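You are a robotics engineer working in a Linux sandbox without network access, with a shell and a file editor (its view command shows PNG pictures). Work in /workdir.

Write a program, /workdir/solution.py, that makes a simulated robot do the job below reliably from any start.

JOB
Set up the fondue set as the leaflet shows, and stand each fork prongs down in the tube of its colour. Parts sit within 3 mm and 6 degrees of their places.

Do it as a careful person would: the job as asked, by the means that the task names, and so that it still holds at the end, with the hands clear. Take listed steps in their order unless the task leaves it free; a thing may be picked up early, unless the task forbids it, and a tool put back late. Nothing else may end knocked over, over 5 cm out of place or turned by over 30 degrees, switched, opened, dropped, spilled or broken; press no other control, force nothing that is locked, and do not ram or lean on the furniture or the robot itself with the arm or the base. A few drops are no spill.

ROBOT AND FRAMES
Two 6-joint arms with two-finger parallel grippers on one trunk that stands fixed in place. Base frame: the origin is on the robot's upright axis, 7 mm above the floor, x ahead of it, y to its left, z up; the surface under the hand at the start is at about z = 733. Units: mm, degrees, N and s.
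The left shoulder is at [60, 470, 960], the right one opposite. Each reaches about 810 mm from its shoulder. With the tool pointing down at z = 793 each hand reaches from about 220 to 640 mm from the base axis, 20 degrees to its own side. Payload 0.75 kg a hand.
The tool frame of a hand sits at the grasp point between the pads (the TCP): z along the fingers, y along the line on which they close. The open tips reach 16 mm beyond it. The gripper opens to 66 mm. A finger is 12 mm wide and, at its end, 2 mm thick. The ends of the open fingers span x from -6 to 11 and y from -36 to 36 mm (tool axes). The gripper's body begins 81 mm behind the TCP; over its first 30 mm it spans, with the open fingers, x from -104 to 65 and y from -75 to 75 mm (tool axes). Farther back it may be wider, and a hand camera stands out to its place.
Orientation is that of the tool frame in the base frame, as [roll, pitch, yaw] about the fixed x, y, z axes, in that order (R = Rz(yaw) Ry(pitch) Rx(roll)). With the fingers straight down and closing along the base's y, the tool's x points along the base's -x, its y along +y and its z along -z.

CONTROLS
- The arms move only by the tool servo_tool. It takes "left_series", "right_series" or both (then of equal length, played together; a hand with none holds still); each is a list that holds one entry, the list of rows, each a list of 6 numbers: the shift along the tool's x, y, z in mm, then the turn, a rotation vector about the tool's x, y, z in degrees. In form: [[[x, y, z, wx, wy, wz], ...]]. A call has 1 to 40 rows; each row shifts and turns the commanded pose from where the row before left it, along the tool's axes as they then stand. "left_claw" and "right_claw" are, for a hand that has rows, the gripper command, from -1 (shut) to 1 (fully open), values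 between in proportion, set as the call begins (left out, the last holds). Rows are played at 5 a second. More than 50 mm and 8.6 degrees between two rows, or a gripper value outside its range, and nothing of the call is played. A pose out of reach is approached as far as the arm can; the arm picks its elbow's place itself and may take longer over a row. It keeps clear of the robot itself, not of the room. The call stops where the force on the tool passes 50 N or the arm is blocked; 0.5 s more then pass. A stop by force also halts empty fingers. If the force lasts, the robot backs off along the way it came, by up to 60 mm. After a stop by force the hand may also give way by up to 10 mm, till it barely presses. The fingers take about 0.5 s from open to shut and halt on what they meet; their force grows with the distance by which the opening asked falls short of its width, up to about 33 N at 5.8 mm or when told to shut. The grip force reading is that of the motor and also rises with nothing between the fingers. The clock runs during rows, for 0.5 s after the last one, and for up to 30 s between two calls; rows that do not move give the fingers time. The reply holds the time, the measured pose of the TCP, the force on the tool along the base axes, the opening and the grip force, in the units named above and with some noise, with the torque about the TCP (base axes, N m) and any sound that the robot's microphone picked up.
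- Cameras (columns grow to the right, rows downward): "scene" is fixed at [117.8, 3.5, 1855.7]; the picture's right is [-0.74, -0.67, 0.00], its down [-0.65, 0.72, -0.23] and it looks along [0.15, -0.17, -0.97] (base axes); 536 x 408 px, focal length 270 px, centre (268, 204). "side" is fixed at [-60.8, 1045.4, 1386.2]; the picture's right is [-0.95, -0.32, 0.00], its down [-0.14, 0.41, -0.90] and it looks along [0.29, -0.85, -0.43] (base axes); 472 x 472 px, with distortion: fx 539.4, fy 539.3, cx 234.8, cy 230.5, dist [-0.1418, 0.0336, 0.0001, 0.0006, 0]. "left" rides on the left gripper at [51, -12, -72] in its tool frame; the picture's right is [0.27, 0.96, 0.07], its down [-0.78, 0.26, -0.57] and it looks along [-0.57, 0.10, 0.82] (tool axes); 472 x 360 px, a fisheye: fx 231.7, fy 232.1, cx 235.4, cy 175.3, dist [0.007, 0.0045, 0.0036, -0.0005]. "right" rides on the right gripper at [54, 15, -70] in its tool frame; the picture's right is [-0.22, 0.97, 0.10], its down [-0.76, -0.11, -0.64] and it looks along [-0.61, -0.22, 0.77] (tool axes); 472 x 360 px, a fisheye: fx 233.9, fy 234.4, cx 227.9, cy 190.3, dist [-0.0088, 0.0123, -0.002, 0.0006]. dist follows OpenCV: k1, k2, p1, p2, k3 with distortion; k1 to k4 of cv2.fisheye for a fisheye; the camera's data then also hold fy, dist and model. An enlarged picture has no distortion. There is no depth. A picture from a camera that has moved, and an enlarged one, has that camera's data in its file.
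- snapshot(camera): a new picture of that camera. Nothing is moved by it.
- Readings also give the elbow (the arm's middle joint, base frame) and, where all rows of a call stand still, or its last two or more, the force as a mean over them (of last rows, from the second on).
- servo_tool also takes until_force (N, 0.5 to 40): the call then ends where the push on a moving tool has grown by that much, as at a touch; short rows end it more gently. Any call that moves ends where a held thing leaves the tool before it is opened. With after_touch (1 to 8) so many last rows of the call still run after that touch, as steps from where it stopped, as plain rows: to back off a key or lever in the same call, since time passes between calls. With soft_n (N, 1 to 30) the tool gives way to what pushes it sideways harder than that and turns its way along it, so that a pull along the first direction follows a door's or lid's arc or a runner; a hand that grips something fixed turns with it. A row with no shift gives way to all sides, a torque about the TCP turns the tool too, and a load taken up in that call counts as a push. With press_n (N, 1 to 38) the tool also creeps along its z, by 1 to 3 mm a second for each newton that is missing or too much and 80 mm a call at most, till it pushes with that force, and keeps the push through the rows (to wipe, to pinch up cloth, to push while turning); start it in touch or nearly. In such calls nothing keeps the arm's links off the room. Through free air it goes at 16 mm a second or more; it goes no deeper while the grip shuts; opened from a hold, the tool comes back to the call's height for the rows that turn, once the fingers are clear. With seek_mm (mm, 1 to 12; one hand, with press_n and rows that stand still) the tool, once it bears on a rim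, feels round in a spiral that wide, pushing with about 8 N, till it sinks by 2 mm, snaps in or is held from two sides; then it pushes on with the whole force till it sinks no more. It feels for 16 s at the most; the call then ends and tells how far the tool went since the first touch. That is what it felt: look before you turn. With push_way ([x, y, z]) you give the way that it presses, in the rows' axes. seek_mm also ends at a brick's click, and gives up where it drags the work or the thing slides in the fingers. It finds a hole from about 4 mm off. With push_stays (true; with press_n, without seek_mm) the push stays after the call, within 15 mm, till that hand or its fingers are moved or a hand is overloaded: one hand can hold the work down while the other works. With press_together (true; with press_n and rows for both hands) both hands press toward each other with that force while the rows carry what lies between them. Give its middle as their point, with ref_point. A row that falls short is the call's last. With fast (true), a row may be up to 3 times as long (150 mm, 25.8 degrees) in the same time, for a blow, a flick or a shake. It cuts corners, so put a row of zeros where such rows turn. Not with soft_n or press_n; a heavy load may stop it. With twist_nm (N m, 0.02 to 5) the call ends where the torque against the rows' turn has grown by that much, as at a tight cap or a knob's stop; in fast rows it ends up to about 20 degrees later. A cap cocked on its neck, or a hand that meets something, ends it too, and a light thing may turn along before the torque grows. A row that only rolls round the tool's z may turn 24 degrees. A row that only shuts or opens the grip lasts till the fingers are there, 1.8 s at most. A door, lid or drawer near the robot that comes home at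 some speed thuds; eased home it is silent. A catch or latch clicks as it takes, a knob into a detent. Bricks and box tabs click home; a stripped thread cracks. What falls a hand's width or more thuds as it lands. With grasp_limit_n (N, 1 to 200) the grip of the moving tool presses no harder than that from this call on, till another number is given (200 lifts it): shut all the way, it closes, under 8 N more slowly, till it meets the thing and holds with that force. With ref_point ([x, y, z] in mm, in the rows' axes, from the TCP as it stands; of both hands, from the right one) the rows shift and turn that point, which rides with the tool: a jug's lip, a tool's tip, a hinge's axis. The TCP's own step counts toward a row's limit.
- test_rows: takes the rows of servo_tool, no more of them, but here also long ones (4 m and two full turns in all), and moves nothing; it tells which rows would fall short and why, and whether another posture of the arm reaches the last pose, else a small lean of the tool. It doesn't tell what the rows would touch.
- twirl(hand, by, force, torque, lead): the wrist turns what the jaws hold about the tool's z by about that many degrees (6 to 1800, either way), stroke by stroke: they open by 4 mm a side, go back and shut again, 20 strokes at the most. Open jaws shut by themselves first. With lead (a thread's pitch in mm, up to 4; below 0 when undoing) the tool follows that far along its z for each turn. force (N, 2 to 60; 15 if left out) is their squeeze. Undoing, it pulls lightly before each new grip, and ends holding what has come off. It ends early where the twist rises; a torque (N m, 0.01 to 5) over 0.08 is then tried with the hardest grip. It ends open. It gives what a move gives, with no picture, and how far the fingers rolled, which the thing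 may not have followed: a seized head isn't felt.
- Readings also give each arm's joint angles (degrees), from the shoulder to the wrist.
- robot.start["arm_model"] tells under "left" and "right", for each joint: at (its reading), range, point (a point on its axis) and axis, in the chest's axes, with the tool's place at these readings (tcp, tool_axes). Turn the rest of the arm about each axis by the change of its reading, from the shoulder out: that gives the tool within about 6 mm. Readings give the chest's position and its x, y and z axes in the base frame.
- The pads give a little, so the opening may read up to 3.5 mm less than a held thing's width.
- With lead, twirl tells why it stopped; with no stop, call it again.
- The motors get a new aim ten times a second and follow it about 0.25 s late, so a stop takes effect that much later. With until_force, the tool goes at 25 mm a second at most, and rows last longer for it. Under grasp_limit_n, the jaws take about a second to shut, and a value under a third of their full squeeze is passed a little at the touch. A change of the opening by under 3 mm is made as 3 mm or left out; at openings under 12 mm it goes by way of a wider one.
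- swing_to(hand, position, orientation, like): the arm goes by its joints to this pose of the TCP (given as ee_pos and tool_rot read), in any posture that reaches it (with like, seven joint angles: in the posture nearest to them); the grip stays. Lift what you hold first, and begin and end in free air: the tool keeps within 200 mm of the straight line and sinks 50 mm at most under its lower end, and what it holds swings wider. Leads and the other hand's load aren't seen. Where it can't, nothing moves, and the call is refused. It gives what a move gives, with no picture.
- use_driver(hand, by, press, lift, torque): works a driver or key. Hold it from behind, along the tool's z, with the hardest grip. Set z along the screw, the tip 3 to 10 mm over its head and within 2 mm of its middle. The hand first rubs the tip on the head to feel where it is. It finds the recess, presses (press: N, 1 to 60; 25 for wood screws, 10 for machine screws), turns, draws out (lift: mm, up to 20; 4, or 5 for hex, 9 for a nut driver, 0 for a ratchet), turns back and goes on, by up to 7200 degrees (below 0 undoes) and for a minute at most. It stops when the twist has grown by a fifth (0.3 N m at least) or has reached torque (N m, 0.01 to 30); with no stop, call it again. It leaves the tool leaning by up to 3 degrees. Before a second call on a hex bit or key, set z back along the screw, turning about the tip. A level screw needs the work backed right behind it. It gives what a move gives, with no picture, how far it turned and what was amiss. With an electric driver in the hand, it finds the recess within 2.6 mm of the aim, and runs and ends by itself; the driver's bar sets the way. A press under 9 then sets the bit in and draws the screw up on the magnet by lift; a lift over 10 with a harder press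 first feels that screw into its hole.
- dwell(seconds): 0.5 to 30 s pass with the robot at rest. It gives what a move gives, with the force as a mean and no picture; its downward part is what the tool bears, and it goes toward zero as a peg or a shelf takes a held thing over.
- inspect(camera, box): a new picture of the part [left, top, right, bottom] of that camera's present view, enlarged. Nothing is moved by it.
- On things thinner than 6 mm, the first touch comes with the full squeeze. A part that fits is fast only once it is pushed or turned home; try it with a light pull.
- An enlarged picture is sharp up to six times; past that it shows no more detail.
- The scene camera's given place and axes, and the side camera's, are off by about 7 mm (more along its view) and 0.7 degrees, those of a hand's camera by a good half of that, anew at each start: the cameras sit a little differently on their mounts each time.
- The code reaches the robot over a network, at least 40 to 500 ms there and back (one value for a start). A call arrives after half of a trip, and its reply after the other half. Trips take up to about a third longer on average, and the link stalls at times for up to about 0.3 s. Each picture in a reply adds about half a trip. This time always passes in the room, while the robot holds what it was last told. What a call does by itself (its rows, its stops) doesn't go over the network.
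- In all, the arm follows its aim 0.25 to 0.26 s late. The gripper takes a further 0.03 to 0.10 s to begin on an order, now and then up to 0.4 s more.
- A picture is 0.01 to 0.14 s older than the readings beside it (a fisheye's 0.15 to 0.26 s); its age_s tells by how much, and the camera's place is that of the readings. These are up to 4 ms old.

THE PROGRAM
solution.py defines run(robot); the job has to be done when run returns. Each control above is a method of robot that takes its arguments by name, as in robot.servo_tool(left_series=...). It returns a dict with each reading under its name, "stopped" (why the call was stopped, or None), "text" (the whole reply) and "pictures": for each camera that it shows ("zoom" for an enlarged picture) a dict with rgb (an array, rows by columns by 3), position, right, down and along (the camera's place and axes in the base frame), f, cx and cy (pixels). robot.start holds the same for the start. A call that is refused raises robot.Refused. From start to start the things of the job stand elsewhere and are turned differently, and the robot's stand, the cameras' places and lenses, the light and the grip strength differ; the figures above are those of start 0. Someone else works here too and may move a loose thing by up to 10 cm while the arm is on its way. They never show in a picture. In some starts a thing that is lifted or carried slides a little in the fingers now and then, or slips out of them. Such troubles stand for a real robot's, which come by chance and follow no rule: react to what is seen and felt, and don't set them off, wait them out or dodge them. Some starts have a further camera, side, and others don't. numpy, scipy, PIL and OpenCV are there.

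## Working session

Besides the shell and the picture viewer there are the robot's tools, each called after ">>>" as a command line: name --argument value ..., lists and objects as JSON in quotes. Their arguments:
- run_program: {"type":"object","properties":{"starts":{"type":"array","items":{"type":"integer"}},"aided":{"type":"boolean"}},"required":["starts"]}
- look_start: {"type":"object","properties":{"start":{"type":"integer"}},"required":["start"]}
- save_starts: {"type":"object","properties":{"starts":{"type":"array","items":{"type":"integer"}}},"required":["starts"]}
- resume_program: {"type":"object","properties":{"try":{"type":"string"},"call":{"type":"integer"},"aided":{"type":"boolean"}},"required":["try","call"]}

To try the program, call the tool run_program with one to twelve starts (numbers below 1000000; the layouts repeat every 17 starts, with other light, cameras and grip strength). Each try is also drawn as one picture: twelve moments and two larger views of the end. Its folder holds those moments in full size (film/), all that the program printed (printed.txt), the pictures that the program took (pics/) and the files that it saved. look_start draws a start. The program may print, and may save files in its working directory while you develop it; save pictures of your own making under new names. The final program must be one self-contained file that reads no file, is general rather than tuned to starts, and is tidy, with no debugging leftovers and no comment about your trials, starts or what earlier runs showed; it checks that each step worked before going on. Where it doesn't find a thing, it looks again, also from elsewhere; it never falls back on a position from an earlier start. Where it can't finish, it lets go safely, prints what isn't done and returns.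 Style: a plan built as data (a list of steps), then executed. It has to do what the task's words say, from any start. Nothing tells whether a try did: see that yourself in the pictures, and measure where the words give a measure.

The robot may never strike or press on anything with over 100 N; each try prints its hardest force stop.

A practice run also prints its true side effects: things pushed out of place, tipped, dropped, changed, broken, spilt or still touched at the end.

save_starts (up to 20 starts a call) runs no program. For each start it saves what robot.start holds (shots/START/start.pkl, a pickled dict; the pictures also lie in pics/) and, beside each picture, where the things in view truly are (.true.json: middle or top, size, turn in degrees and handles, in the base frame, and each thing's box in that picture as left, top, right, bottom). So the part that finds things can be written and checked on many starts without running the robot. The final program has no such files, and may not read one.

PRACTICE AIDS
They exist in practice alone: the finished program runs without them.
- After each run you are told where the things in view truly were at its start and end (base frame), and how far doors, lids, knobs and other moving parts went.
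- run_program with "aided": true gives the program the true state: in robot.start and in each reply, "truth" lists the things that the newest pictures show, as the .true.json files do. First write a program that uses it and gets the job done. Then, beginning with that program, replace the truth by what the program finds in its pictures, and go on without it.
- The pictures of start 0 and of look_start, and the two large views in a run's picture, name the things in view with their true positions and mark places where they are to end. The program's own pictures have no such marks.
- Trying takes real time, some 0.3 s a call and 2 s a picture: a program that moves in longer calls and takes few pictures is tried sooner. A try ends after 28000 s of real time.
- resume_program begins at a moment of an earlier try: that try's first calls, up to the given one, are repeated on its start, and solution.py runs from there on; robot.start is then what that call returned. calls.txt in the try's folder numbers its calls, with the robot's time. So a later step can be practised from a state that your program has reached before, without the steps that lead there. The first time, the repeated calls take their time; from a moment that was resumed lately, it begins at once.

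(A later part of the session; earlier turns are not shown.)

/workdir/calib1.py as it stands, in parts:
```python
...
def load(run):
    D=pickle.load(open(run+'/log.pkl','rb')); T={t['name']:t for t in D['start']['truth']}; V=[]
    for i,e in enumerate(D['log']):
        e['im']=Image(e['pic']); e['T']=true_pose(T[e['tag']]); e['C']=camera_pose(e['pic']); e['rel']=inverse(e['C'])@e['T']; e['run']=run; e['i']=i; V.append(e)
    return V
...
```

```bash
cd /workdir && cat src/d_view.py exp_head.py calib1.py calib4.py
```

```text
# ---------------------------------------------------------------------------
# Pictures: projecting edges into them and measuring where the edges lie
# ---------------------------------------------------------------------------

def camera_pose(picture):
    axes = np.c_[picture["right"], picture["down"], picture["along"]]
    u, _, v = np.linalg.svd(axes)
    return pose(picture["position"], u @ v)


class Image:
    """A picture without distortion."""

    def __init__(self, picture):
        self.rgb = np.ascontiguousarray(picture["rgb"])
        self.f = float(picture["f"])
        self.centre = np.array([picture["cx"], picture["cy"]], float) - 0.5
        self.size = np.array(self.rgb.shape[1::-1])
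        self.tones = np.log(self.rgb.astype(np.float32) + 30)
        self.blurred = {}

    def smooth(self, sigma):
        if sigma not in self.blurred:
            self.blurred[sigma] = cv2.GaussianBlur(self.tones, (0, 0), sigma)
        return self.blurred[sigma]

    def pixels(self, points):
        return points[..., :2] / np.maximum(points[..., 2:], 1e-3) * self.f + self.centre

    def contains(self, pixels, border=2):
        return ((pixels >= border) & (pixels <= self.size - 1 - border)).all(-1)

    def normals(self, points, tangents):
        """Unit normals of the projected edges, and the pixels that a millimetre of edge covers."""
        along = (tangents[:, :2] - points[:, :2] / points[:, 2:] * tangents[:, 2:]) / points[:, 2:] * self.f
        length = np.linalg.norm(along, axis=1)
        return np.c_[-along[:, 1], along[:, 0]] / np.maximum(length, 1e-9)[:, None], length

    def edges_across(self, pixels, normals, reach, blur, keep=4):
        """The offsets along each normal at which edges lie, and their strengths from 0 to 1."""
        stride = max(0.5, 0.6 * blur)
        offsets = np.arange(-math.ceil(reach / stride) - 2, math.ceil(reach / stride) + 3) * stride
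        tangents = np.c_[normals[:, 1], -normals[:, 0]]
        line = pixels[:, None] + offsets[None, :, None] * normals[:, None]
        side = 1.2 * blur * tangents[:, None]
        strips = [cv2.remap(self.smooth(blur), (line + k * side).astype(np.float32), None, cv2.INTER_CUBIC,
                            borderMode=cv2.BORDER_REPLICATE) for k in (-1, 0, 1)]
        across = np.linalg.norm(np.gradient(sum(strips) / 3, stride, axis=1), axis=2)
        along = np.linalg.norm(strips[2] - strips[0], axis=2) / (2.4 * blur)
        before, here, after = across[:, :-2], across[:, 1:-1], across[:, 2:]
        contrast = (np.maximum(here - 1.5 * along[:, 1:-1], 0) * math.hypot(blur, 0.8)) ** 2
        strength = contrast / (contrast + 0.05 ** 2) * (0.7 + 0.3 * contrast / (contrast + 0.2 ** 2))
        strength *= (here > before) & (here >= after) & self.contains(line[:, 1:-1], 1)
        peak = offsets[1:-1] + stride * 0.5 * (before - after) / np.minimum(before - 2 * here + after, -1e-9)
        best = np.argsort(-strength * np.exp(-0.5 * (offsets[1:-1] / reach) ** 2), axis=1)[:, :keep]
        strength = np.take_along_axis(strength, best, 1)
        return np.where(strength > 0, np.take_along_axis(peak, best, 1), 0), strength


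DIRECTIONS = 12


def edge_maps(tones, spread_px):
    """For each edge direction, how well each pixel serves as such an edge."""
    gx, gy = cv2.Scharr(tones, -1, 1, 0, scale=1 / 32), cv2.Scharr(tones, -1, 0, 1, scale=1 / 32)
    xx, yy, xy = (gx * gx).sum(2), (gy * gy).sum(2), (gx * gy).sum(2)
    power = np.hypot(xx - yy, 2 * xy)
    angle = 0.5 * np.arctan2(2 * xy, xx - yy)
    ridge = power / (cv2.dilate(power, np.ones((3, 3))) + 1e-9)
    strength = power / (power + 0.04 ** 2) * ridge
    maps = []
    for k in range(DIRECTIONS):
        single = (strength * np.cos(angle - k * np.pi / DIRECTIONS) ** 12).astype(np.float32)
        if spread_px:
            single = cv2.dilate(single, cv2.getStructuringElement(cv2.MORPH_ELLIPSE, (2 * spread_px + 1,) * 2))
        maps.append(cv2.GaussianBlur(single, (0, 0), 0.8))
    return maps


def match_edges(maps, pixels, normals, weights, low, size):
    """The mean edge response of the points, shifted over a window of this size from the shift low on."""
    total = np.zeros(size[::-1], np.float32)
    bins = np.round(np.arctan2(normals[:, 1], normals[:, 0]) / np.pi * DIRECTIONS).astype(int) % DIRECTIONS
    height, width = maps[0].shape
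    for (x, y), k, weight in zip(np.round(pixels + low).astype(int).tolist(), bins.tolist(), weights.tolist()):
        x0, y0, x1, y1 = max(x, 0), max(y, 0), min(x + size[0], width), min(y + size[1], height)
        if x0 < x1 and y0 < y1:
            total[y0 - y:y1 - y, x0 - x:x1 - x] += weight * maps[k][y0:y1, x0:x1]
    return total / max(float(weights.sum()), 1e-9)
import pickle
UPPER, UPPER_BEND, FORE, HAND = 305.8, 11.27, 300.0, 199.7
LIM = np.array([[-175,175],[-104,70],[2,178],[-175,175],[-105,126],[-175,175.]])
def shoulder(side): return np.array([60., 470. if side=='left' else -470., 960.])
def signs(side): return np.array([-1,1,1,-1,1,-1.]) if side=='left' else np.ones(6)
def fk(q, side):
    t = pose(shoulder(side)) @ turn(2,q[0]) @ turn(1,q[1]+UPPER_BEND) @ shift(z=UPPER) @ turn(1,q[2]-UPPER_BEND) @ shift(z=FORE)
    return t @ turn(2,q[3]) @ turn(1,q[4]) @ turn(2,q[5]) @ shift(z=HAND)
def ik(t, side):
    w = t[:3,3]-HAND*t[:3,2]-shoulder(side)
    q0 = math.degrees(math.atan2(w[1],w[0])); r=math.hypot(w[0],w[1]); d=math.hypot(r,w[2])
    c=(d*d-UPPER**2-FORE**2)/(2*UPPER*FORE)
    if abs(c)>0.985: return None
    e=math.acos(c)
    q1=math.degrees(math.atan2(r,w[2])-math.atan2(FORE*math.sin(e),UPPER+FORE*c))-UPPER_BEND; q2=math.degrees(e)+UPPER_BEND
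    m=(turn(2,q0)@turn(1,q1+q2))[:3,:3].T@t[:3,:3]
    q=np.array([q0,q1,q2,math.degrees(math.atan2(m[1,2],m[0,2])),math.degrees(math.acos(np.clip(m[2,2],-1,1))),math.degrees(math.atan2(m[2,1],-m[2,0]))])
    if np.any(q<LIM[:,0]+3) or np.any(q>LIM[:,1]-3): return None
    return q
def rpy(t): return Rotation.from_matrix(t[:3,:3]).as_euler('xyz',degrees=True).tolist()
def read(r,side): return pose(r[side+'_ee_pos'],Rotation.from_euler('xyz',r[side+'_tool_rot'],degrees=True).as_matrix())
def joints(r,side): return np.delete(r[side+'_joint angles'],2)*signs(side)
def campose(p): return pose(p['position'],np.c_[p['right'],p['down'],p['along']])
def swing(robot,side,t):
    q=ik(t,side)
    return robot.swing_to(hand=side,position=t[:3,3].tolist(),orientation=rpy(t),like=np.insert(q*signs(side),2,0).tolist())
def fish(p,T,X):
    d=apply(inverse(T),X); th=np.arctan2(np.hypot(d[:,0],d[:,1]),d[:,2]); k=p['dist']
    td=th*(1+k[0]*th**2+k[1]*th**4+k[2]*th**6+k[3]*th**8)
    return unit(d[:,:2])*td[:,None]*[p['f'],p['fy']]+[p['cx'],p['cy']]
def run(robot):
    st=robot.start; log=[]
    T={t['name']:t for t in st['truth']}
    rng=np.random.default_rng(1)
    for side in('left','right'):
        print(side, gap(fk(joints(st,side),side),read(st,side)), ik(read(st,side),side), joints(st,side))
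    cam={s:inverse(read(st,s))@campose(st['pictures'][s]) for s in('left','right')}
    def park(side):
        s=1 if side=='left' else -1
        return swing(robot,side,flat(230,s*680,1080,s*50)@turn(1,180))
    park('left'); park('right')
    def zoom(camera,box,tag,r=None):
        z=robot.inspect(camera=camera,box=[float(b) for b in box])
        log.append(dict(tag=tag,camera=camera,box=box,pic=z['pictures']['zoom'],read=r and {k:v for k,v in r.items() if k not in('pictures','text')}))
import pickle,sys,os
for f in('src/a_geo.py','src/b_shape.py','src/d_view.py','shapes_dev.py'): exec(open(f).read())
from montage import montage
from scipy.optimize import least_squares
def read(r,side): return pose(r[side+'_ee_pos'],Rotation.from_euler('xyz',r[side+'_tool_rot'],degrees=True).as_matrix())
def true_pose(t):
    T=flat(*t['centre'][:2],t['foot_top_z'][0],t['yaw'])
    off={'burner cup':(0,27),'burner cover':(0,27),'small caquelon':(41.5,0)}.get(t['name'],(0,0))
    if t['name']=='long fork': return flat(*t['centre'],t['yaw'])@turn(1,-90)@shift(z=-102.5)
    return T@shift(*off)
def visible(im,shape,rel,px=4):
    eye=inverse(rel)[:3,3]; sp=px*norm(eye-shape.middle)/im.f
    p,t,k=shape.outline(eye,sp); q=apply(rel,p); ok=(q[:,2]>10)&im.contains(im.pixels(q))&~shape.hides(p,eye)
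    return p[ok],t[ok],k[ok],sp,ok
def coarse(im,shape,rel,reach=70):
    p,t,k,sp,_=visible(im,shape,rel,6); maps=edge_maps(cv2.resize(im.smooth(1.2),None,fx=.5,fy=.5,interpolation=cv2.INTER_AREA),1)
    c=apply(rel,p).mean(0); best=(-1,)
    for a in(-6,-3,0,3,6):
      for s in(-.04,0,.04):
        D=pose(c*s,from_rotvec(unit(c)*a)); r=D@rel; q=apply(r,p); n,l=im.normals(q,t@r[:3,:3].T)
        m=match_edges(maps,im.pixels(q)/2,n,np.minimum(1,l*sp/6),-reach//2,(reach+1,reach+1)); y,x=np.unravel_index(m.argmax(),m.shape)
        if m.max()>best[0]: best=(m.max(),r,(np.array([x,y])+(-reach//2))*2)
    c=unit(c); c2=unit(np.r_[c[:2]/c[2]+best[2]/im.f,1]); ax=np.cross(c,c2)
    return pose(rotation=from_rotvec(np.degrees(ax)))@best[1],best[0]
def refine(im,shape,rel,sig=(8,5,3,2,1.3,1,1),prior=(8,8,8,3,3,3)):
    rel0=rel
    for s in sig:
        p,t,k,sp,_=visible(im,shape,rel); q=apply(rel,p); n,l=im.normals(q,t@rel[:3,:3].T); w0=np.minimum(1,l*sp/4)
        d,st=im.edges_across(im.pixels(q),n,2.5*s+1,1.5 if s>4 else .8)
        g=np.c_[n,-(n*q[:,:2]).sum(1)/q[:,2]]*im.f/q[:,2:]@rel[:3,:3]; J=np.c_[g,np.radians(np.cross(p,g))]
        x=np.zeros(6); e0=unstep(inverse(rel0)@rel); L=np.diag(1/np.array(prior,float)**2)
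        for it in range(5):
            r=d-(J@x)[:,None]; w=st*np.exp(-.5*(r/s)**2); w=w/(w.sum(1,keepdims=True)+.15)*w0[:,None]/s**2
            x=np.linalg.solve(J.T@(J*w.sum(1)[:,None])+L,J.T@(w*d).sum(1)-L@e0)
        rel=rel@step(x)
    r=d-(J@x)[:,None]
    return rel,float(((st*np.exp(-.5*(r/1.2)**2)).max(1)*w0).sum()/w0.sum())
def draw(im,shape,rel,k=2):
    out=cv2.resize(im.rgb[...,::-1],None,fx=k,fy=k,interpolation=cv2.INTER_CUBIC); p=visible(im,shape,rel)[0]
    for u in (im.pixels(apply(rel,p))+.5)*k-.5: cv2.circle(out,tuple(np.round(u*8).astype(int).tolist()),6,(255,0,255),-1,cv2.LINE_AA,3)
    return out
def load(run):
    D=pickle.load(open(run+'/log.pkl','rb')); T={t['name']:t for t in D['start']['truth']}; V=[]
    for i,e in enumerate(D['log']):
        e['im']=Image(e['pic']); e['T']=true_pose(T[e['tag']]); e['C']=camera_pose(e['pic']); e['rel']=inverse(e['C'])@e['T']; e['run']=run; e['i']=i; V.append(e)
    return V
if __name__=='__main__':
    S=make(P0); V=load('runs/006_start13')+load('runs/006_start4')
    for e in V:
        sh=S[e['tag']]; e['rel'],c=coarse(e['im'],sh,e['rel'],110); e['rel'],e['score']=refine(e['im'],sh,e['rel'])
        if e['camera']!='scene':
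            tool=read(e['read'],e['camera']); true=e['T']@inverse(e['rel'])@inverse(e['C'])@tool
            print(e['i'],e['tag'][:10],e['camera'],'%.2f %.2f'%(c,e['score']),np.round(unstep(inverse(tool)@true),1))
        else: print(e['i'],e['tag'][:10],'%.2f %.2f'%(c,e['score']))
    pickle.dump([(e['rel'],e['score']) for e in V],open('v/rel.pkl','wb'))
    montage([draw(V[i]['im'],S[V[i]['tag']],V[i]['rel']) for i in(8,10,31,37,40,44)],'v/m.png',3,600)
from calib3 import *
Q0=dict(seat_x=-45,so_R=66,tu_x=112,tu_y=22,tu_Y=66,tu_r=7.8,sl_h=15,
 cs_z=15,cs_t=1.5,cs_w=3,cg_0=50,cg_1=88,cg_z=15,cg_t=4.5,cg_w=6,cf=2,
 vs_z=10,vs_t=1.5,vs_w=3,vg_0=50,vg_1=88,vg_z=10,vg_t=4.5,vg_w=6,vf=2,
 pot_h=62,r0=55,z0=0,r1=66,z1=24,r2=71,z2=50,ph_z=49,ph_a=6,ph_r=9,ph_0=20,ph_1=83,pn_r=5.6,bl_f=0.5,fk_cap=180,fk_w=125,fk_f=2,fk_h=6)
def mk(P):
    g=type('g',(),P); S={}
    S['slate slab']=Shape(Block((-140,-90,0),(140,90,g.sl_h)),
        Round(shift(g.seat_x),15,21.3,39,bore=35,edges='bore'),Round(shift(g.seat_x),21.3,23,39,bore=36.5,edges='top bore'),
        *[s for a in(90,210,330) for at in[shift(g.seat_x)@polar(g.so_R,a)] for s in(Round(at,15,38.9,10,bore=6.3,edges='bore flank'),Round(at,38.9,40,10,bore=7.5,edges='top bore'))],
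        *[s for y in(-g.tu_Y,-g.tu_y,g.tu_y,g.tu_Y) for at in[shift(g.tu_x,y)] for s in(Round(at,15,73,g.tu_r,edges='flank'),Round(at,73,85,9.2,bore=4.8,edges='bottom flank bore'),Round(at,85,87,9.2,bore=7,edges='top bore'))])
    S['burner cup']=Shape(Round(I4,1,22,34,bore=31.1),Block((-g.cs_w,-g.cg_0,g.cs_z-g.cs_t),(g.cs_w,-34,g.cs_z+g.cs_t),fillet=.01),Block((-g.cg_w,-g.cg_1,g.cg_z-g.cg_t),(g.cg_w,-g.cg_0,g.cg_z+g.cg_t),fillet=g.cf))
    S['burner cover']=Shape(Round(I4,0,15,34),Round(I4,14,15,13,edges='top'),*[Round(polar(22,a),14,15,3.35,edges='top') for a in range(0,360,45)],
        Block((-g.vs_w,-g.vg_0,g.vs_z-g.vs_t),(g.vs_w,-34,g.vs_z+g.vs_t),fillet=.01),Block((-g.vg_w,-g.vg_1,g.vg_z-g.vg_t),(g.vg_w,-g.vg_0,g.vg_z+g.vg_t),fillet=g.vf))
    h=shift(-70,0,g.ph_z)@turn(1,-90+g.ph_a)
    S['small caquelon']=Shape(Round(I4,g.z0,g.z1,g.r0,g.r1,edges='bottom flank top'),Round(I4,g.z1,g.z2,g.r1,g.r2,edges='flank'),Round(I4,g.z2,62,g.r2,72,bore=69,edges='top bore flank'),
        Round(h,0,g.ph_0,g.pn_r,edges='flank'),Round(h,g.ph_0,g.ph_1,g.ph_r))
    S['long fork']=Shape(Block((-g.fk_h,-g.fk_h,g.fk_cap),(g.fk_h,g.fk_h,205),fillet=g.fk_f),Block((-6,-6,g.fk_w),(6,6,g.fk_cap),fillet=g.fk_f),Round(I4,40,g.fk_w,2,edges='flank'))
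    return S
if __name__=='__main__':
    V=loadall()
    for e,(r,s) in zip(V,pickle.load(open('v/P.pkl','rb'))[1]): e['rel']=r; e['score']=s
    P=dict(Q0); ks=list(P); rng=lambda a,b: ks[ks.index(a):ks.index(b)+1]
    for name,keys in[('slate slab',rng('seat_x','sl_h')),('burner cup',['cs_z','cs_w']+rng('cg_0','cg_w')),('burner cover',['vs_z','vs_w']+rng('vg_0','vg_w')),('small caquelon',rng('r0','r2')+rng('ph_z','pn_r')),('long fork',['fk_cap','fk_w','fk_h'])]:
        fit_shape([e for e in V if e['tag']==name and e['score']>.42],name,keys,P,(3,2,2,1.5,1.5,1.2,1,1,1,1,.8,.8,.8) if name!='slate slab' else (1.2,1,1,.8,.8,.7,.7),mk)
    pickle.dump((P,[(e['rel'],e['score']) for e in V]),open('v/Q.pkl','wb'))
    S=mk(P); ims=[draw(e['im'],S[e['tag']],e['rel']) for e in V if '007' in e['run'] and e['tag']=='small caquelon'][2:8]
    D=pickle.load(open('runs/007_start13/log.pkl','rb')); t=[t for t in D['start']['truth'] if t['name']=='long fork'][-1]
    for i in(39,40,41):
        e=D['log'][i]; rel=inverse(camera_pose(e['pic']))@true_pose(t); Z,X=np.meshgrid(np.arange(-12,58,.14),np.arange(-20,20,.14))
        im=cv2.remap(np.ascontiguousarray(e['pic']['rgb'][...,::-1]),Image(e['pic']).pixels(apply(rel,np.stack([X,0*X,Z],-1))).astype('f'),None,2)
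        for z in range(-10,58,5):
            for x in range(-20,20,5): cv2.circle(im,(round((z+12)/.14),round((x+20)/.14)),1,(0,0,255),-1)
        ims.append(im)
    montage(ims,'v/m.png',3,500)
```

```bash
cd /workdir && cat exp1.py calib3.py calib5.py shapes_dev.py truth.py montage.py; python3 truth.py
```

```text
import pickle
UPPER, UPPER_BEND, FORE, HAND = 305.8, 11.27, 300.0, 199.7
LIM = np.array([[-175,175],[-104,70],[2,178],[-175,175],[-105,126],[-175,175.]])
def shoulder(side): return np.array([60., 470. if side=='left' else -470., 960.])
def signs(side): return np.array([-1,1,1,-1,1,-1.]) if side=='left' else np.ones(6)
def fk(q, side):
    t = pose(shoulder(side)) @ turn(2,q[0]) @ turn(1,q[1]+UPPER_BEND) @ shift(z=UPPER) @ turn(1,q[2]-UPPER_BEND) @ shift(z=FORE)
    return t @ turn(2,q[3]) @ turn(1,q[4]) @ turn(2,q[5]) @ shift(z=HAND)
def ik(t, side):
    w = t[:3,3]-HAND*t[:3,2]-shoulder(side)
    q0 = math.degrees(math.atan2(w[1],w[0])); r=math.hypot(w[0],w[1]); d=math.hypot(r,w[2])
    c=(d*d-UPPER**2-FORE**2)/(2*UPPER*FORE)
    if abs(c)>0.985: return None
    e=math.acos(c)
    q1=math.degrees(math.atan2(r,w[2])-math.atan2(FORE*math.sin(e),UPPER+FORE*c))-UPPER_BEND; q2=math.degrees(e)+UPPER_BEND
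    m=(turn(2,q0)@turn(1,q1+q2))[:3,:3].T@t[:3,:3]
    q=np.array([q0,q1,q2,math.degrees(math.atan2(m[1,2],m[0,2])),math.degrees(math.acos(np.clip(m[2,2],-1,1))),math.degrees(math.atan2(m[2,1],-m[2,0]))])
    if np.any(q<LIM[:,0]+3) or np.any(q>LIM[:,1]-3): return None
    return q
def rpy(t): return Rotation.from_matrix(t[:3,:3]).as_euler('xyz',degrees=True).tolist()
def read(r,side): return pose(r[side+'_ee_pos'],Rotation.from_euler('xyz',r[side+'_tool_rot'],degrees=True).as_matrix())
def joints(r,side): return np.delete(r[side+'_joint angles'],2)*signs(side)
def campose(p): return pose(p['position'],np.c_[p['right'],p['down'],p['along']])
def swing(robot,side,t):
    q=ik(t,side)
    return robot.swing_to(hand=side,position=t[:3,3].tolist(),orientation=rpy(t),like=np.insert(q*signs(side),2,0).tolist())
def fish(p,T,X):
    d=apply(inverse(T),X); th=np.arctan2(np.hypot(d[:,0],d[:,1]),d[:,2]); k=p['dist']
    td=th*(1+k[0]*th**2+k[1]*th**4+k[2]*th**6+k[3]*th**8)
    return unit(d[:,:2])*td[:,None]*[p['f'],p['fy']]+[p['cx'],p['cy']]
def run(robot):
    st=robot.start; log=[]
    T={t['name']:t for t in st['truth']}
    rng=np.random.default_rng(1)
    for side in('left','right'):
        print(side, gap(fk(joints(st,side),side),read(st,side)), ik(read(st,side),side), joints(st,side))
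    cam={s:inverse(read(st,s))@campose(st['pictures'][s]) for s in('left','right')}
    def park(side):
        s=1 if side=='left' else -1
        return swing(robot,side,flat(230,s*680,1080,s*50)@turn(1,180))
    park('left'); park('right')
    def zoom(camera,box,tag,r=None):
        z=robot.inspect(camera=camera,box=[float(b) for b in box])
        log.append(dict(tag=tag,camera=camera,box=box,pic=z['pictures']['zoom'],read=r and {k:v for k,v in r.items() if k not in('pictures','text')}))
    sc=st['pictures']['scene']
    for name,t in T.items():
        if name in('leaflet','stove leg','wooden rest'): continue
        d=apply(inverse(campose(sc)),t['centre']); u=d[:2]/d[2]*sc['f']+[sc['cx'],sc['cy']]; w=max(46,(max(t['size'])*0.6+20)*sc['f']/d[2])
        zoom('scene',[max(0,u[0]-w),max(0,u[1]-w*.76),min(536,u[0]+w),min(408,u[1]+w*.76)],name)
    for side,name,n,dist,half in [('right','slate slab',16,300,105),('left','slate slab',6,330,100),('right','burner cup',3,190,80),('right','fuel paste tin',3,200,55),('right','leg block',3,230,80),('right','small caquelon',4,260,100),('left','burner cover',3,190,80),('left','iron ring',3,240,90),('left','long fork',3,230,100)]:
        c=np.array(T[name]['centre'],float); k=0; tries=0
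        if name=='slate slab': c[2]-=20
        while k<n and tries<20000:
            tries+=1
            az=math.degrees(math.atan2(*(c-shoulder(side))[1::-1]))+rng.uniform(-90,90)
            tool=turn(2,az)@turn(1,180-rng.uniform(-15,55))@turn(2,rng.uniform(-25,25))
            ray=unit(apply(pose(rotation=tool[:3,:3]),[-0.25,0,1]))
            tool[:3,3]=c-ray*dist*rng.uniform(.9,1.15)-tool[:3,:3]@cam[side][:3,3]
            q=ik(tool,side)
            body=apply(tool,[[x,y,z] for x in(-104,65) for y in(-75,75) for z in(-81,-111)]+[[0,0,16]])
            if q is None or body[:,2].min()<860 or abs(q[3])>70 or q[4]<20 or body[:,0].max()>640 or q[2]>140: continue
            try: r=swing(robot,side,tool)
            except robot.Refused as e: print('refused',e); continue
            k+=1
            r=robot.dwell(seconds=0.5); r['cmd']=tool
            u=fish(st['pictures'][side],read(r,side)@cam[side],c[None])[0]
            u=np.clip(u,half,[472-half,360-half])
            zoom(side,[u[0]-half,u[1]-half,u[0]+half,u[1]+half],name,r)
        if name in('slate slab','small caquelon'): park(side)
    pickle.dump(dict(start={k:v for k,v in st.items()},log=log),open('log.pkl','wb'))
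from calib2 import *
def loadall():
    V=load('runs/006_start13')+load('runs/006_start4')
    for run in('runs/007_start13','runs/007_start4'):
        D=pickle.load(open(run+'/log.pkl','rb')); T={t['name']:t for t in D['start']['truth']}
        for i,e in enumerate(D['log']):
            if e['tag'] in T and e['pic']['f']<1000:
                e['im']=Image(e['pic']); e['T']=true_pose(T[e['tag']]); e['C']=camera_pose(e['pic']); e['rel']=inverse(e['C'])@e['T']; e['run']=run; e['i']=i; V.append(e)
    return V
def rzmap(V,name,centres,rs,zs):
    acc=np.zeros((len(zs),len(rs))); cnt=acc.copy()+1e-6
    R,Z=np.meshgrid(rs,zs)
    for e in V:
        if e['tag']!=name or e['score']<.45: continue
        im=e['im']; rel=e['rel']; s=im.smooth(.7); gx,gy=cv2.Scharr(s,-1,1,0,scale=1/32),cv2.Scharr(s,-1,0,1,scale=1/32)
        for c in centres:
            res=im.f/apply(rel,c[:3,3])[2]
            if res<1.5: continue
            for a in np.radians(np.arange(0,360,7.5)):
                q=apply(rel@c,np.stack([R*np.cos(a),R*np.sin(a),Z],-1)); u=im.pixels(q).astype('f'); ok=im.contains(u)
                n,_=im.normals(q.reshape(-1,3),np.tile((rel@c)[:3,:3]@[-np.sin(a),np.cos(a),0],(R.size,1))); n=n.reshape(R.shape+(2,))
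                X,Y=cv2.remap(gx,u,None,1),cv2.remap(gy,u,None,1)
                g=np.maximum(np.linalg.norm(X*n[...,:1]+Y*n[...,1:],axis=2)-2*np.linalg.norm(X*n[...,1:]-Y*n[...,:1],axis=2),0)
                acc+=ok*g/(g+.08)*res; cnt+=ok*res
    m=acc/cnt; pk=(m==cv2.dilate(m,np.ones((9,9))))&(m>.35*m.max())
    print(name,[(round(rs[j],2),round(zs[i],2),round(m[i,j],2)) for i,j in sorted(zip(*np.nonzero(pk)),key=lambda t:-m[t])[:8]])
    out=cv2.applyColorMap((m[::-1]/m.max()*255).astype('u1'),cv2.COLORMAP_INFERNO); k=400/max(out.shape[:2]); out=cv2.resize(out,None,fx=k,fy=k)
    o=np.zeros((400,400,3),'u1'); o[:out.shape[0],:out.shape[1]]=out; cv2.putText(o,'%s r%g..%g z%g..%g'%(name,rs[0],round(rs[-1]),zs[0],round(zs[-1])),(2,395),0,.45,(255,255,255))
    return o
np.set_printoptions(legacy='1.25')
if __name__=='__main__':
    V=loadall(); P=dict(P0)
    P.update(sl_h=15,seat_x=-45,seat_r=38,seat_in=35.4,seat_h=6,so_R=66,so_r=10,so_in=6.3,so_h=25,tu_y=22,tu_Y=66,tu_r=7.8,tu_in=6.9,col_r=9.2,cup_in=31,cs_z=15,cs_t=1,cg_z=15,cg_t=4,cg_w=5.8,cv_h=15,cv_r=3.3,vs_z=11,vs_t=1,vg_z=11,vg_t=4,vg_w=5.8,pin_r=3.4,pin_z=86.5,rg_in=50,pot_in=69,pot_b=54,pot_m=67,pot_u=70,ph_z=48,ph_1=82,pot_h=62)
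    S=make(P)
    for e in V:
        sh=S[e['tag']]; e['rel'],c=coarse(e['im'],sh,e['rel'],130); e['rel'],e['score']=refine(e['im'],sh,e['rel'],(8,5,3,2,1.5,1.2,1,1,.8,.8))
    pickle.dump((P,[(e['rel'],e['score']) for e in V]),open('v/P.pkl','wb'))
    A=lambda a,b,s=.1: np.arange(a,b,s)
    ims=[rzmap(V,'slate slab',[shift(-45)],A(30,43),A(12,25)),rzmap(V,'slate slab',[shift(-45)@polar(66,a) for a in(90,210,330)],A(2,14),A(33,45)),
     rzmap(V,'slate slab',[shift(112,y) for y in(-66,-22,22,66)],A(2,14),A(70,92)),rzmap(V,'burner cup',[I4],A(24,38),A(-3,26)),rzmap(V,'burner cover',[I4],A(10,38),A(-3,20)),
     rzmap(V,'leg block',[shift(x,0,5) for x in(-42,0,42)],A(.5,9),A(75,93)),rzmap(V,'small caquelon',[I4],A(40,78,.2),A(-5,70,.2)),rzmap(V,'fuel paste tin',[I4],A(22,34),A(-3,32))]
    montage(ims,'v/m.png',4,400)
from calib4 import *
exec(open('exp_head.py').read().split('def run')[0])
np.set_printoptions(precision=1,suppress=True,linewidth=200)
V=loadall()
for e,(r,s) in zip(V,pickle.load(open('v/Q.pkl','rb'))[1]): e['rel']=r; e['score']=s
def frames(q,side):
    a=pose(shoulder(side))@turn(2,q[0]); b=a@turn(1,q[1]+UPPER_BEND); c=b@shift(z=UPPER)@turn(1,q[2]-UPPER_BEND); d=c@shift(z=FORE)@turn(2,q[3]); e=d@turn(1,q[4]); f=e@turn(2,q[5])
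    return [a,b,c,d,e,f],[2,1,1,2,1,2]
def grav(q,side):
    F,ax=frames(q,side); m=[(1,apply(F[1],[0,0,200]),.8),(2,apply(F[2],[0,0,150]),.6),(5,apply(F[5],[-10,0,75]),.8)]
    return np.array([sum(np.cross(p-F[j][:3,3],[0,0,-9.81*k])@F[j][:3,ax[j]]/1000 for l,p,k in m if l>=j) for j in range(6)])
for st in('13','4'):
  for side in('right','left'):
    E=[e for e in V if e['run'].endswith('start'+st) and e['camera']==side and e['tag']=='slate slab' and e['score']>.5]
    print(st,side,len(E))
    for e in E:
        tool=read(e['read'],side); q=ik(tool,side); true=e['T']@inverse(e['rel'])@inverse(e['C'])@tool; q2=ik(true,side)
        if q is None or q2 is None: continue
        print(q,' dq',q2-q,' tool',unstep(inverse(tool)@true),' g',grav(q,side)[1:], 'cmd-q',ik(e['read']['cmd'],side)-q)
I4=np.eye(4)
P0=dict(sl_h=12,seat_x=-45,seat_r=38.5,seat_in=35.3,seat_h=6,so_R=66,so_r=10,so_in=6.5,so_h=20,tu_x=112,tu_y=22.5,tu_Y=67.5,tu_r=8,tu_in=5.5,col_r=9.5,col_z=73,tu_top=87,
 cup_in=30.5,cup_h=22,cs_z=16,cs_t=1.5,cs_w=3,cg_0=50,cg_z=16,cg_t=5,cg_w=6,
 cv_h=13,cv_in=13,cv_R=22,cv_r=3.4,vs_z=10,vs_t=1.5,vs_w=3,vg_0=50,vg_z=10,vg_t=5,vg_w=6,
 tin_r=29.5,tin_h=28,tin_b=27.3,
 leg_sh=80,pin_r=3.2,pin_z=85.5,pin_t=1.5,leg_r=6,leg_top=89,
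 rg_in=49,rg_R=66,rg_r=4,
 pot_h=60,pot_r=72,pot_in=68.5,pot_b=50,pot_m=66,pot_mz=22,pot_u=71,pot_uz=42,ph_z=50,ph_a=7,ph_r=9,ph_0=20,ph_1=84,pn_r=6,
 fk_cap=180,fk_w=125,fk_r=2,fk_p=40,fk_f=2)
def make(P):
    g=type('g',(),P); S={}
    S['slate slab']=Shape(Block((-140,-90,0),(140,90,g.sl_h)),
        Round(shift(g.seat_x),g.sl_h,g.sl_h+g.seat_h,g.seat_r,bore=g.seat_in,edges='top bore'),
        *[Round(shift(g.seat_x)@polar(g.so_R,a),g.sl_h,g.sl_h+g.so_h,g.so_r,bore=g.so_in,edges='top bore flank') for a in(90,210,330)],
        *[s for y in(-g.tu_Y,-g.tu_y,g.tu_y,g.tu_Y) for s in(Round(shift(g.tu_x,y),g.sl_h,g.col_z,g.tu_r,edges='flank'),Round(shift(g.tu_x,y),g.col_z,g.tu_top,g.col_r,bore=g.tu_in))])
    S['burner cup']=Shape(Round(I4,0,g.cup_h,34,bore=g.cup_in),Block((-g.cs_w,-g.cg_0,g.cs_z-g.cs_t),(g.cs_w,-34,g.cs_z+g.cs_t)),Block((-g.cg_w,-88,g.cg_z-g.cg_t),(g.cg_w,-g.cg_0,g.cg_z+g.cg_t),fillet=2))
    S['burner cover']=Shape(Round(I4,0,g.cv_h,34,edges='top bottom flank'),Round(I4,g.cv_h-1,g.cv_h,g.cv_in,edges='top'),*[Round(polar(g.cv_R,a),g.cv_h-1,g.cv_h,g.cv_r,edges='top') for a in range(0,360,45)],
        Block((-g.vs_w,-g.vg_0,g.vs_z-g.vs_t),(g.vs_w,-34,g.vs_z+g.vs_t)),Block((-g.vg_w,-88,g.vg_z-g.vg_t),(g.vg_w,-g.vg_0,g.vg_z+g.vg_t),fillet=2))
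    S['fuel paste tin']=Shape(Round(I4,0,g.tin_h,g.tin_r),Round(I4,g.tin_h-1,g.tin_h,g.tin_b,edges='top'))
    leg=lambda at:[Round(at,0,g.leg_sh,g.leg_r),Round(at,g.leg_sh,g.pin_z,g.pin_r,edges='flank'),Round(at,g.pin_z,g.leg_top,g.pin_r,g.pin_t,edges='top flank')]
    S['leg block']=Shape(Block((-62,-26,0),(62,26,25),fillet=0),*[s for x in(-42,0,42) for s in leg(shift(x,0,5))])
    S['iron ring']=Shape(Round(I4,0,5,78,bore=g.rg_in),*[Round(polar(g.rg_R,a),4,5,g.rg_r,edges='top') for a in(90,210,330)])
    h=shift(-70,0,g.ph_z)@turn(1,-90+g.ph_a)
    S['small caquelon']=Shape(Round(I4,0,g.pot_mz,g.pot_b,g.pot_m,edges='bottom flank'),Round(I4,g.pot_mz,g.pot_uz,g.pot_m,g.pot_u,edges='flank'),Round(I4,g.pot_uz,g.pot_h,g.pot_u,g.pot_r,bore=g.pot_in,edges='top bore flank'),
        Round(h,0,g.ph_0,g.pn_r,edges='flank'),Round(h,g.ph_0,g.ph_1,g.ph_r))
    S['long fork']=Shape(Block((-6,-6,g.fk_cap),(6,6,205),fillet=g.fk_f),Block((-6,-6,g.fk_w),(6,6,g.fk_cap),fillet=g.fk_f),Round(I4,g.fk_p,g.fk_w,g.fk_r,edges='flank'))
    return S
import json,glob,numpy as np
def things(s):
    T={}
    for f in sorted(glob.glob(f'shots/{s}/pics/*.true.json')):
        for t in json.load(open(f))['things']: T.setdefault((t['name'],tuple(t['centre'])),t)
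    return list(T.values())
if __name__=='__main__':
    L=np.array([60,470]);R=np.array([60,-470]); n=lambda a:int(np.linalg.norm(a))
    for s in range(17):
        T={t['name']:t for t in things(s)}
        c=np.array(T['slate slab']['centre'][:2]);a=np.radians(T['slate slab']['yaw']);M=np.array([[np.cos(a),-np.sin(a)],[np.sin(a),np.cos(a)]])
        seat=c+M@[-45,0]; tubes=[c+M@[110,y] for y in(-63,63)]
        g=lambda k:np.array(T[k]['centre'][:2])
        print(s,'yaw',T['slate slab']['yaw'],'seat L/R',n(seat-L),n(seat-R),'tubes L',[n(t-L) for t in tubes],'R',[n(t-R) for t in tubes],'ring',n(g('iron ring')-L),n(g('iron ring')-R),'pot R',n(g('small caquelon')-R),'cup',n(g('burner cup')-L),n(g('burner cup')-R),'cover',n(g('burner cover')-L),n(g('burner cover')-R),'legs',n(g('leg block')-R))
import sys, cv2, numpy as np
def montage(files, out, cols=3, w=536):
    ims=[]
    for f in files:
        im=cv2.imread(f) if isinstance(f,str) else f
        s=w/im.shape[1]
        im=cv2.resize(im,None,fx=s,fy=s,interpolation=cv2.INTER_CUBIC if s>1 else cv2.INTER_AREA)
        if isinstance(f,str): cv2.putText(im,'/'.join(f.split('/')[-3:]).replace('/pics','')[-34:],(3,14),0,0.45,(0,255,255),1)
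        ims.append(im)
    h=max(i.shape[0] for i in ims)
    rows=(len(ims)+cols-1)//cols
    M=np.zeros((rows*h,cols*w,3),np.uint8)
    for k,i in enumerate(ims):
        r,c=divmod(k,cols); M[r*h:r*h+i.shape[0],c*w:c*w+i.shape[1]]=i[:,:w]
    cv2.imwrite(out,M)
if __name__=='__main__':
    montage(sys.argv[4:], sys.argv[1], int(sys.argv[2]), int(sys.argv[3]))
0 yaw 60.0 seat L/R 755 482 tubes L [753, 633] R [649, 611] ring 481 782 pot R 425 cup 627 381 cover 485 547 legs 183
1 yaw -78.0 seat L/R 697 646 tubes L [807, 862] R [524, 645] ring 580 843 pot R 536 cup 695 449 cover 556 535 legs 316
2 yaw -77.0 seat L/R 708 650 tubes L [820, 874] R [532, 654] ring 569 802 pot R 590 cup 676 433 cover 513 595 legs 365
3 yaw 177.0 seat L/R 774 651 tubes L [622, 722] R [587, 493] ring 533 858 pot R 475 cup 582 470 cover 478 603 legs 253
4 yaw -113.0 seat L/R 791 562 tubes L [831, 929] R [400, 489] ring 617 765 pot R 443 cup 717 388 cover 568 535 legs 232
5 yaw -85.0 seat L/R 700 621 tubes L [800, 863] R [486, 601] ring 558 858 pot R 477 cup 630 423 cover 501 577 legs 283
6 yaw -83.0 seat L/R 662 683 tubes L [756, 823] R [544, 656] ring 590 895 pot R 586 cup 620 480 cover 449 621 legs 408
7 yaw -107.0 seat L/R 830 684 tubes L [864, 965] R [530, 629] ring 677 857 pot R 535 cup 734 505 cover 612 600 legs 364
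8 yaw -84.0 seat L/R 696 659 tubes L [792, 858] R [524, 639] ring 560 857 pot R 544 cup 592 487 cover 534 605 legs 282
9 yaw -38.0 seat L/R 746 552 tubes L [913, 884] R [555, 665] ring 650 747 pot R 493 cup 707 389 cover 562 513 legs 229
10 yaw -91.0 seat L/R 757 662 tubes L [836, 914] R [524, 637] ring 660 819 pot R 657 cup 688 424 cover 581 532 legs 408
11 yaw -89.0 seat L/R 740 695 tubes L [818, 896] R [556, 669] ring 535 869 pot R 530 cup 740 472 cover 600 529 legs 337
12 yaw -89.0 seat L/R 759 664 tubes L [842, 917] R [530, 645] ring 578 794 pot R 509 cup 680 453 cover 555 555 legs 305
13 yaw -106.0 seat L/R 764 663 tubes L [803, 901] R [504, 597] ring 662 861 pot R 497 cup 682 499 cover 538 614 legs 350
14 yaw -168.0 seat L/R 733 672 tubes L [603, 720] R [577, 506] ring 530 782 pot R 551 cup 883 596 cover 504 531 legs 328
15 yaw -91.0 seat L/R 682 683 tubes L [756, 836] R [534, 639] ring 541 915 pot R 557 cup 431 675 cover 604 575 legs 358
16 yaw -108.0 seat L/R 749 633 tubes L [789, 886] R [471, 559] ring 630 851 pot R 500 cup 657 466 cover 541 594 legs 276
```

View /workdir/v/leaf.png

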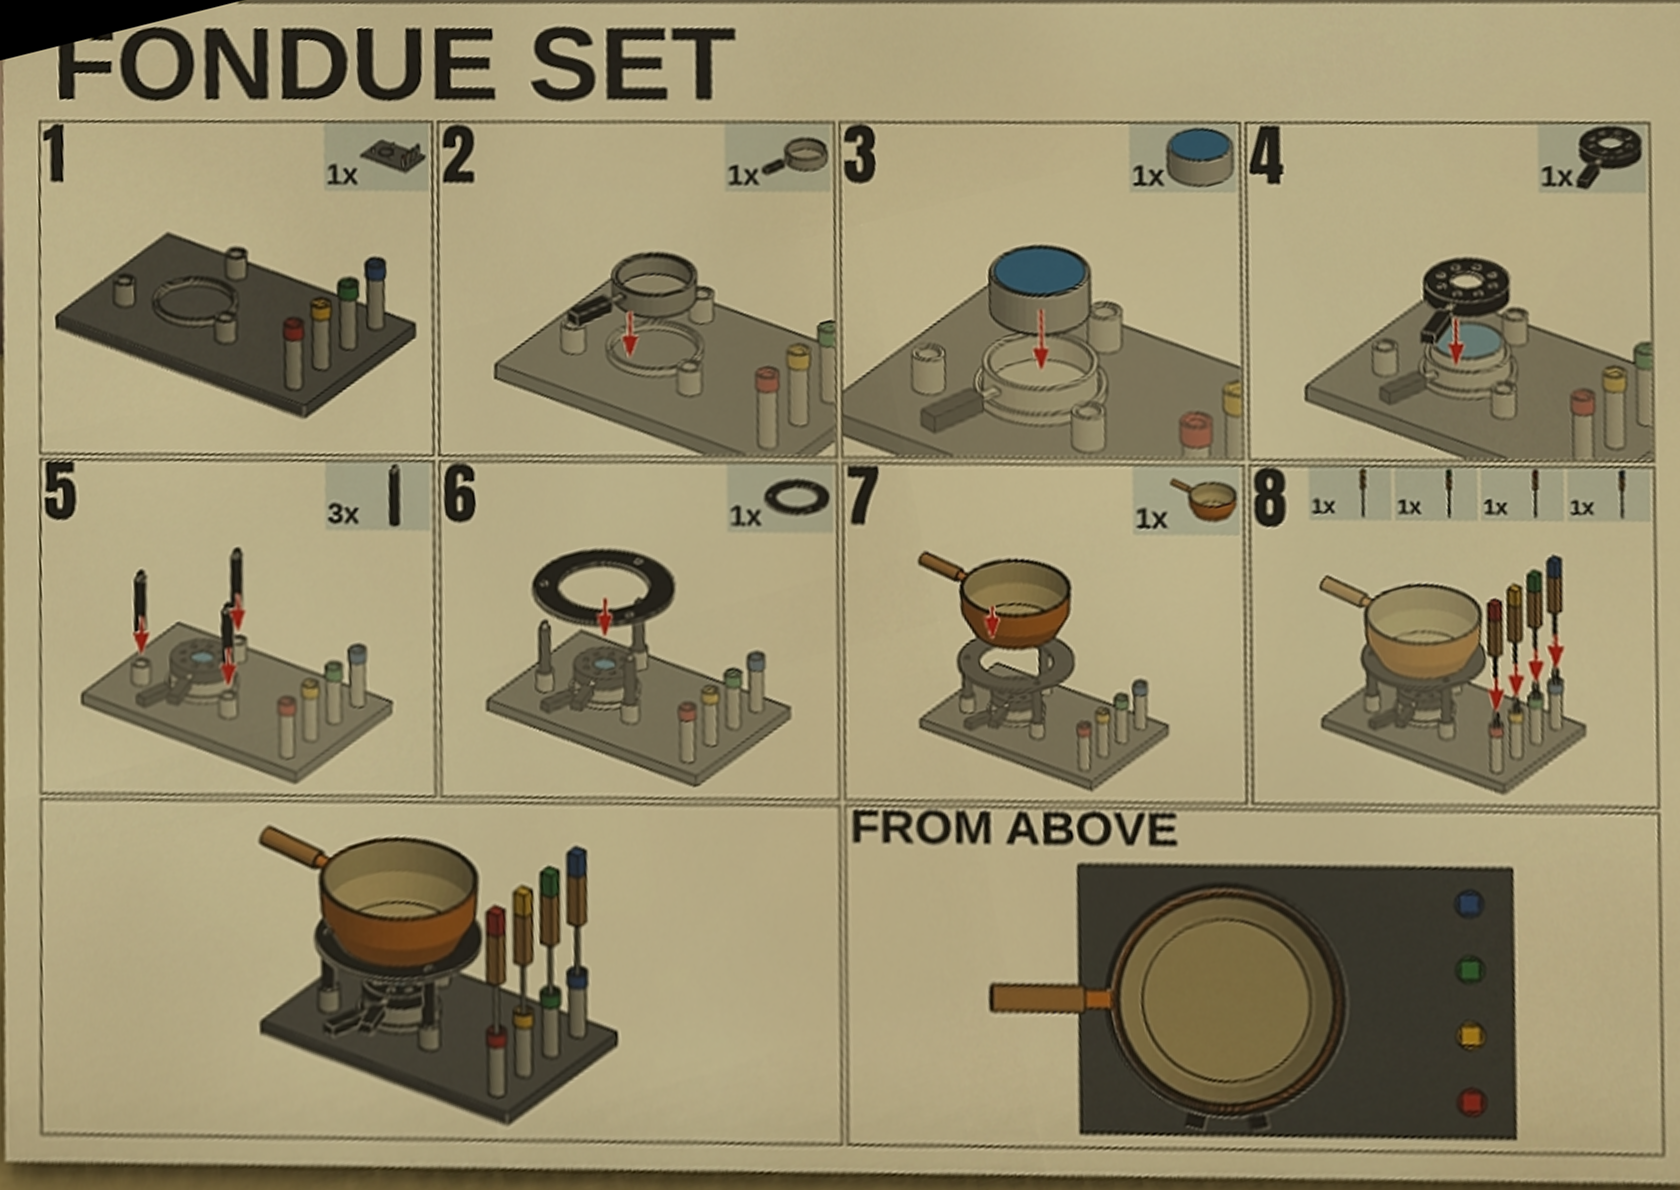

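View /workdir/start0/pics/000_scene.png

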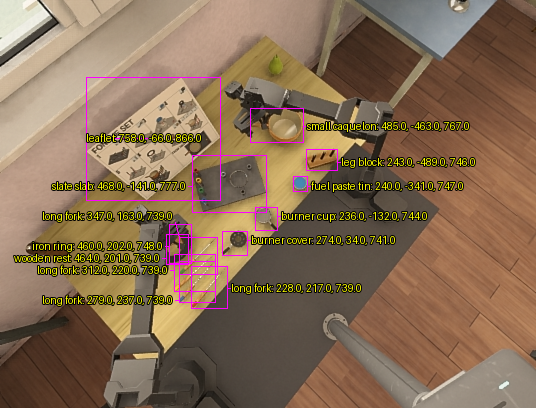

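```bash
cd /workdir && sed -n 45,200p solution.py | sed -n '/^def run/,$p' && python3 - <<'E'
import pickle,collections
for s in (13,4,0):
    D=pickle.load(open(f'runs/007_start{s}/log.pkl','rb'))
    print(s,[(i,e['tag'][:7],e['camera'][0],int(e['pic']['f'])) for i,e in enumerate(D['log'])])
E
```

```text
def run(robot):
    st=robot.start; log=[]
    T={t['name']:t for t in st['truth']}
    rng=np.random.default_rng(1)
    for side in('left','right'):
        print(side, gap(fk(joints(st,side),side),read(st,side)), ik(read(st,side),side), joints(st,side))
    cam={s:inverse(read(st,s))@campose(st['pictures'][s]) for s in('left','right')}
    def park(side):
        s=1 if side=='left' else -1
        return swing(robot,side,flat(230,s*680,1080,s*50)@turn(1,180))
    park('left'); park('right')
    def zoom(camera,box,tag,r=None):
        z=robot.inspect(camera=camera,box=[float(b) for b in box])
        log.append(dict(tag=tag,camera=camera,box=box,pic=z['pictures']['zoom'],read=r and {k:v for k,v in r.items() if k not in('pictures','text')}))
    sc=st['pictures']['scene']
    # fingers
    for side in('left','right'):
        for o in(66,44,24,8,0):
            r=robot.servo_tool(**{side+'_series':[[[0]*6]*4],side+'_claw':o/33-1})
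            zoom(side,[126,70,346,290],'fingers',r)
        robot.servo_tool(**{side+'_series':[[[0]*6]*4],side+'_claw':1})
    if st['left_ee_pos'][0] in (364.7,346.3):
        for R in(turn(2,60)@turn(1,90),turn(2,60)@turn(1,90)@turn(2,90),turn(2,60)@turn(1,90)@turn(2,165),turn(2,60)@turn(1,5)):
            tool=shift(350,-30,1150)@R
            if R[2,2]>.9: tool=shift(250,-130,1400)@R
            try: r=robot.swing_to(hand='right',position=tool[:3,3].tolist(),orientation=rpy(tool))
            except robot.Refused as e: print(e); continue
            d=apply(inverse(campose(sc)),apply(tool,[0,0,-90])); u=d[:2]/d[2]*sc['f']+[sc['cx'],sc['cy']]; w=190*sc['f']/d[2]
            zoom('scene',[max(0,u[0]-w),max(0,u[1]-w*.76),min(536,u[0]+w),min(408,u[1]+w*.76)],'gripper',r)
        park('right')
        for side,name,n,dist,half,off in [('right','slate slab',4,170,85,(-45,0,-20)),('right','slate slab',3,170,85,(112,0,25)),('right','burner cup',4,170,70,0),('right','fuel paste tin',1,170,55,0),('right','leg block',2,170,70,(0,0,50)),('right','small caquelon',4,240,90,0),('left','burner cover',4,170,70,0),('left','long fork',3,170,100,0),('left','long fork',3,150,30,(85,0,0)),('left','iron ring',2,200,90,0)]:
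            c=apply(flat(*T[name]['centre'],T[name]['yaw']),np.zeros(3)+off); k=0; tries=0
            while k<n and tries<40000:
                tries+=1
                az=math.degrees(math.atan2(*(c-shoulder(side))[1::-1]))+rng.uniform(-120,120)
                tool=turn(2,az)@turn(1,180-rng.uniform(30,60))@turn(2,rng.uniform(-25,25))
                ray=unit(apply(pose(rotation=tool[:3,:3]),[-0.2,0,1]))
                tool[:3,3]=c-ray*dist*rng.uniform(.9,1.15)-tool[:3,:3]@cam[side][:3,3]
                q=ik(tool,side)
                body=apply(tool,[[x,y,z] for x in(-104,65) for y in(-75,75) for z in(-81,-111)]+[[0,0,16]])
                if q is None or body[:,2].min()<(835 if name in('slate slab','leg block','small caquelon') else 790) or abs(q[3])>100 or q[4]<20 or body[:,0].max()>680 or q[2]>150: continue
                try:
                    up=shift(z=70)@tool
                    if ik(up,side) is None: continue
                    swing(robot,side,up); r=swing(robot,side,tool)
                except robot.Refused as e: print('refused',e); continue
                k+=1
                r=robot.dwell(seconds=0.5); r['cmd']=tool
                u=fish(st['pictures'][side],read(r,side)@cam[side],c[None])[0]
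                u=np.clip(u,half,[472-half,360-half])
                zoom(side,[u[0]-half,u[1]-half,u[0]+half,u[1]+half],name,r)
                swing(robot,side,up)
            if name=='small caquelon': park(side)
    pickle.dump(dict(start={k:v for k,v in st.items()},log=log),open('log.pkl','wb'))
13 [(0, 'fingers', 'l', 418), (1, 'fingers', 'l', 418), (2, 'fingers', 'l', 418), (3, 'fingers', 'l', 418), (4, 'fingers', 'l', 418), (5, 'fingers', 'r', 433), (6, 'fingers', 'r', 433), (7, 'fingers', 'r', 433), (8, 'fingers', 'r', 433), (9, 'fingers', 'r', 433), (10, 'gripper', 's', 1537), (11, 'gripper', 's', 1537), (12, 'gripper', 's', 1537), (13, 'gripper', 's', 1297), (14, 'slate s', 'r', 464), (15, 'slate s', 'r', 465), (16, 'slate s', 'r', 469), (17, 'slate s', 'r', 465), (18, 'slate s', 'r', 469), (19, 'slate s', 'r', 467), (20, 'slate s', 'r', 467), (21, 'burner ', 'r', 553), (22, 'burner ', 'r', 557), (23, 'burner ', 'r', 552), (24, 'burner ', 'r', 565), (25, 'fuel pa', 'r', 725), (26, 'leg blo', 'r', 554), (27, 'leg blo', 'r', 557), (28, 'small c', 'r', 445), (29, 'small c', 'r', 446), (30, 'small c', 'r', 445), (31, 'small c', 'r', 447), (32, 'burner ', 'l', 533), (33, 'burner ', 'l', 535), (34, 'burner ', 'l', 542), (35, 'burner ', 'l', 534), (36, 'long fo', 'l', 391), (37, 'long fo', 'l', 389), (38, 'long fo', 'l', 391), (39, 'long fo', 'l', 1331), (40, 'long fo', 'l', 1346), (41, 'long fo', 'l', 1358), (42, 'iron ri', 'l', 438), (43, 'iron ri', 'l', 431)]
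4 [(0, 'fingers', 'l', 427), (1, 'fingers', 'l', 427), (2, 'fingers', 'l', 427), (3, 'fingers', 'l', 427), (4, 'fingers', 'l', 427), (5, 'fingers', 'r', 430), (6, 'fingers', 'r', 430), (7, 'fingers', 'r', 430), (8, 'fingers', 'r', 430), (9, 'fingers', 'r', 430), (10, 'gripper', 's', 1008), (11, 'gripper', 's', 1008), (12, 'gripper', 's', 1008), (13, 'gripper', 's', 777), (14, 'slate s', 'r', 501), (15, 'slate s', 'r', 498), (16, 'slate s', 'r', 502), (17, 'slate s', 'r', 500), (18, 'slate s', 'r', 501), (19, 'slate s', 'r', 499), (20, 'slate s', 'r', 500), (21, 'burner ', 'r', 612), (22, 'burner ', 'r', 604), (23, 'burner ', 'r', 602), (24, 'burner ', 'r', 609), (25, 'fuel pa', 'r', 801), (26, 'leg blo', 'r', 606), (27, 'leg blo', 'r', 605), (28, 'small c', 'r', 473), (29, 'small c', 'r', 472), (30, 'small c', 'r', 473), (31, 'small c', 'r', 473), (32, 'burner ', 'l', 544), (33, 'burner ', 'l', 560), (34, 'burner ', 'l', 546), (35, 'burner ', 'l', 543), (36, 'long fo', 'l', 393), (37, 'long fo', 'l', 391), (38, 'long fo', 'l', 396), (39, 'long fo', 'l', 1419), (40, 'long fo', 'l', 1384), (41, 'long fo', 'l', 1391), (42, 'iron ri', 'l', 435), (43, 'iron ri', 'l', 443)]
0 [(0, 'fingers', 'l', 419), (1, 'fingers', 'l', 419), (2, 'fingers', 'l', 419), (3, 'fingers', 'l', 419), (4, 'fingers', 'l', 419), (5, 'fingers', 'r', 416), (6, 'fingers', 'r', 416), (7, 'fingers', 'r', 416), (8, 'fingers', 'r', 416), (9, 'fingers', 'r', 416)]
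```

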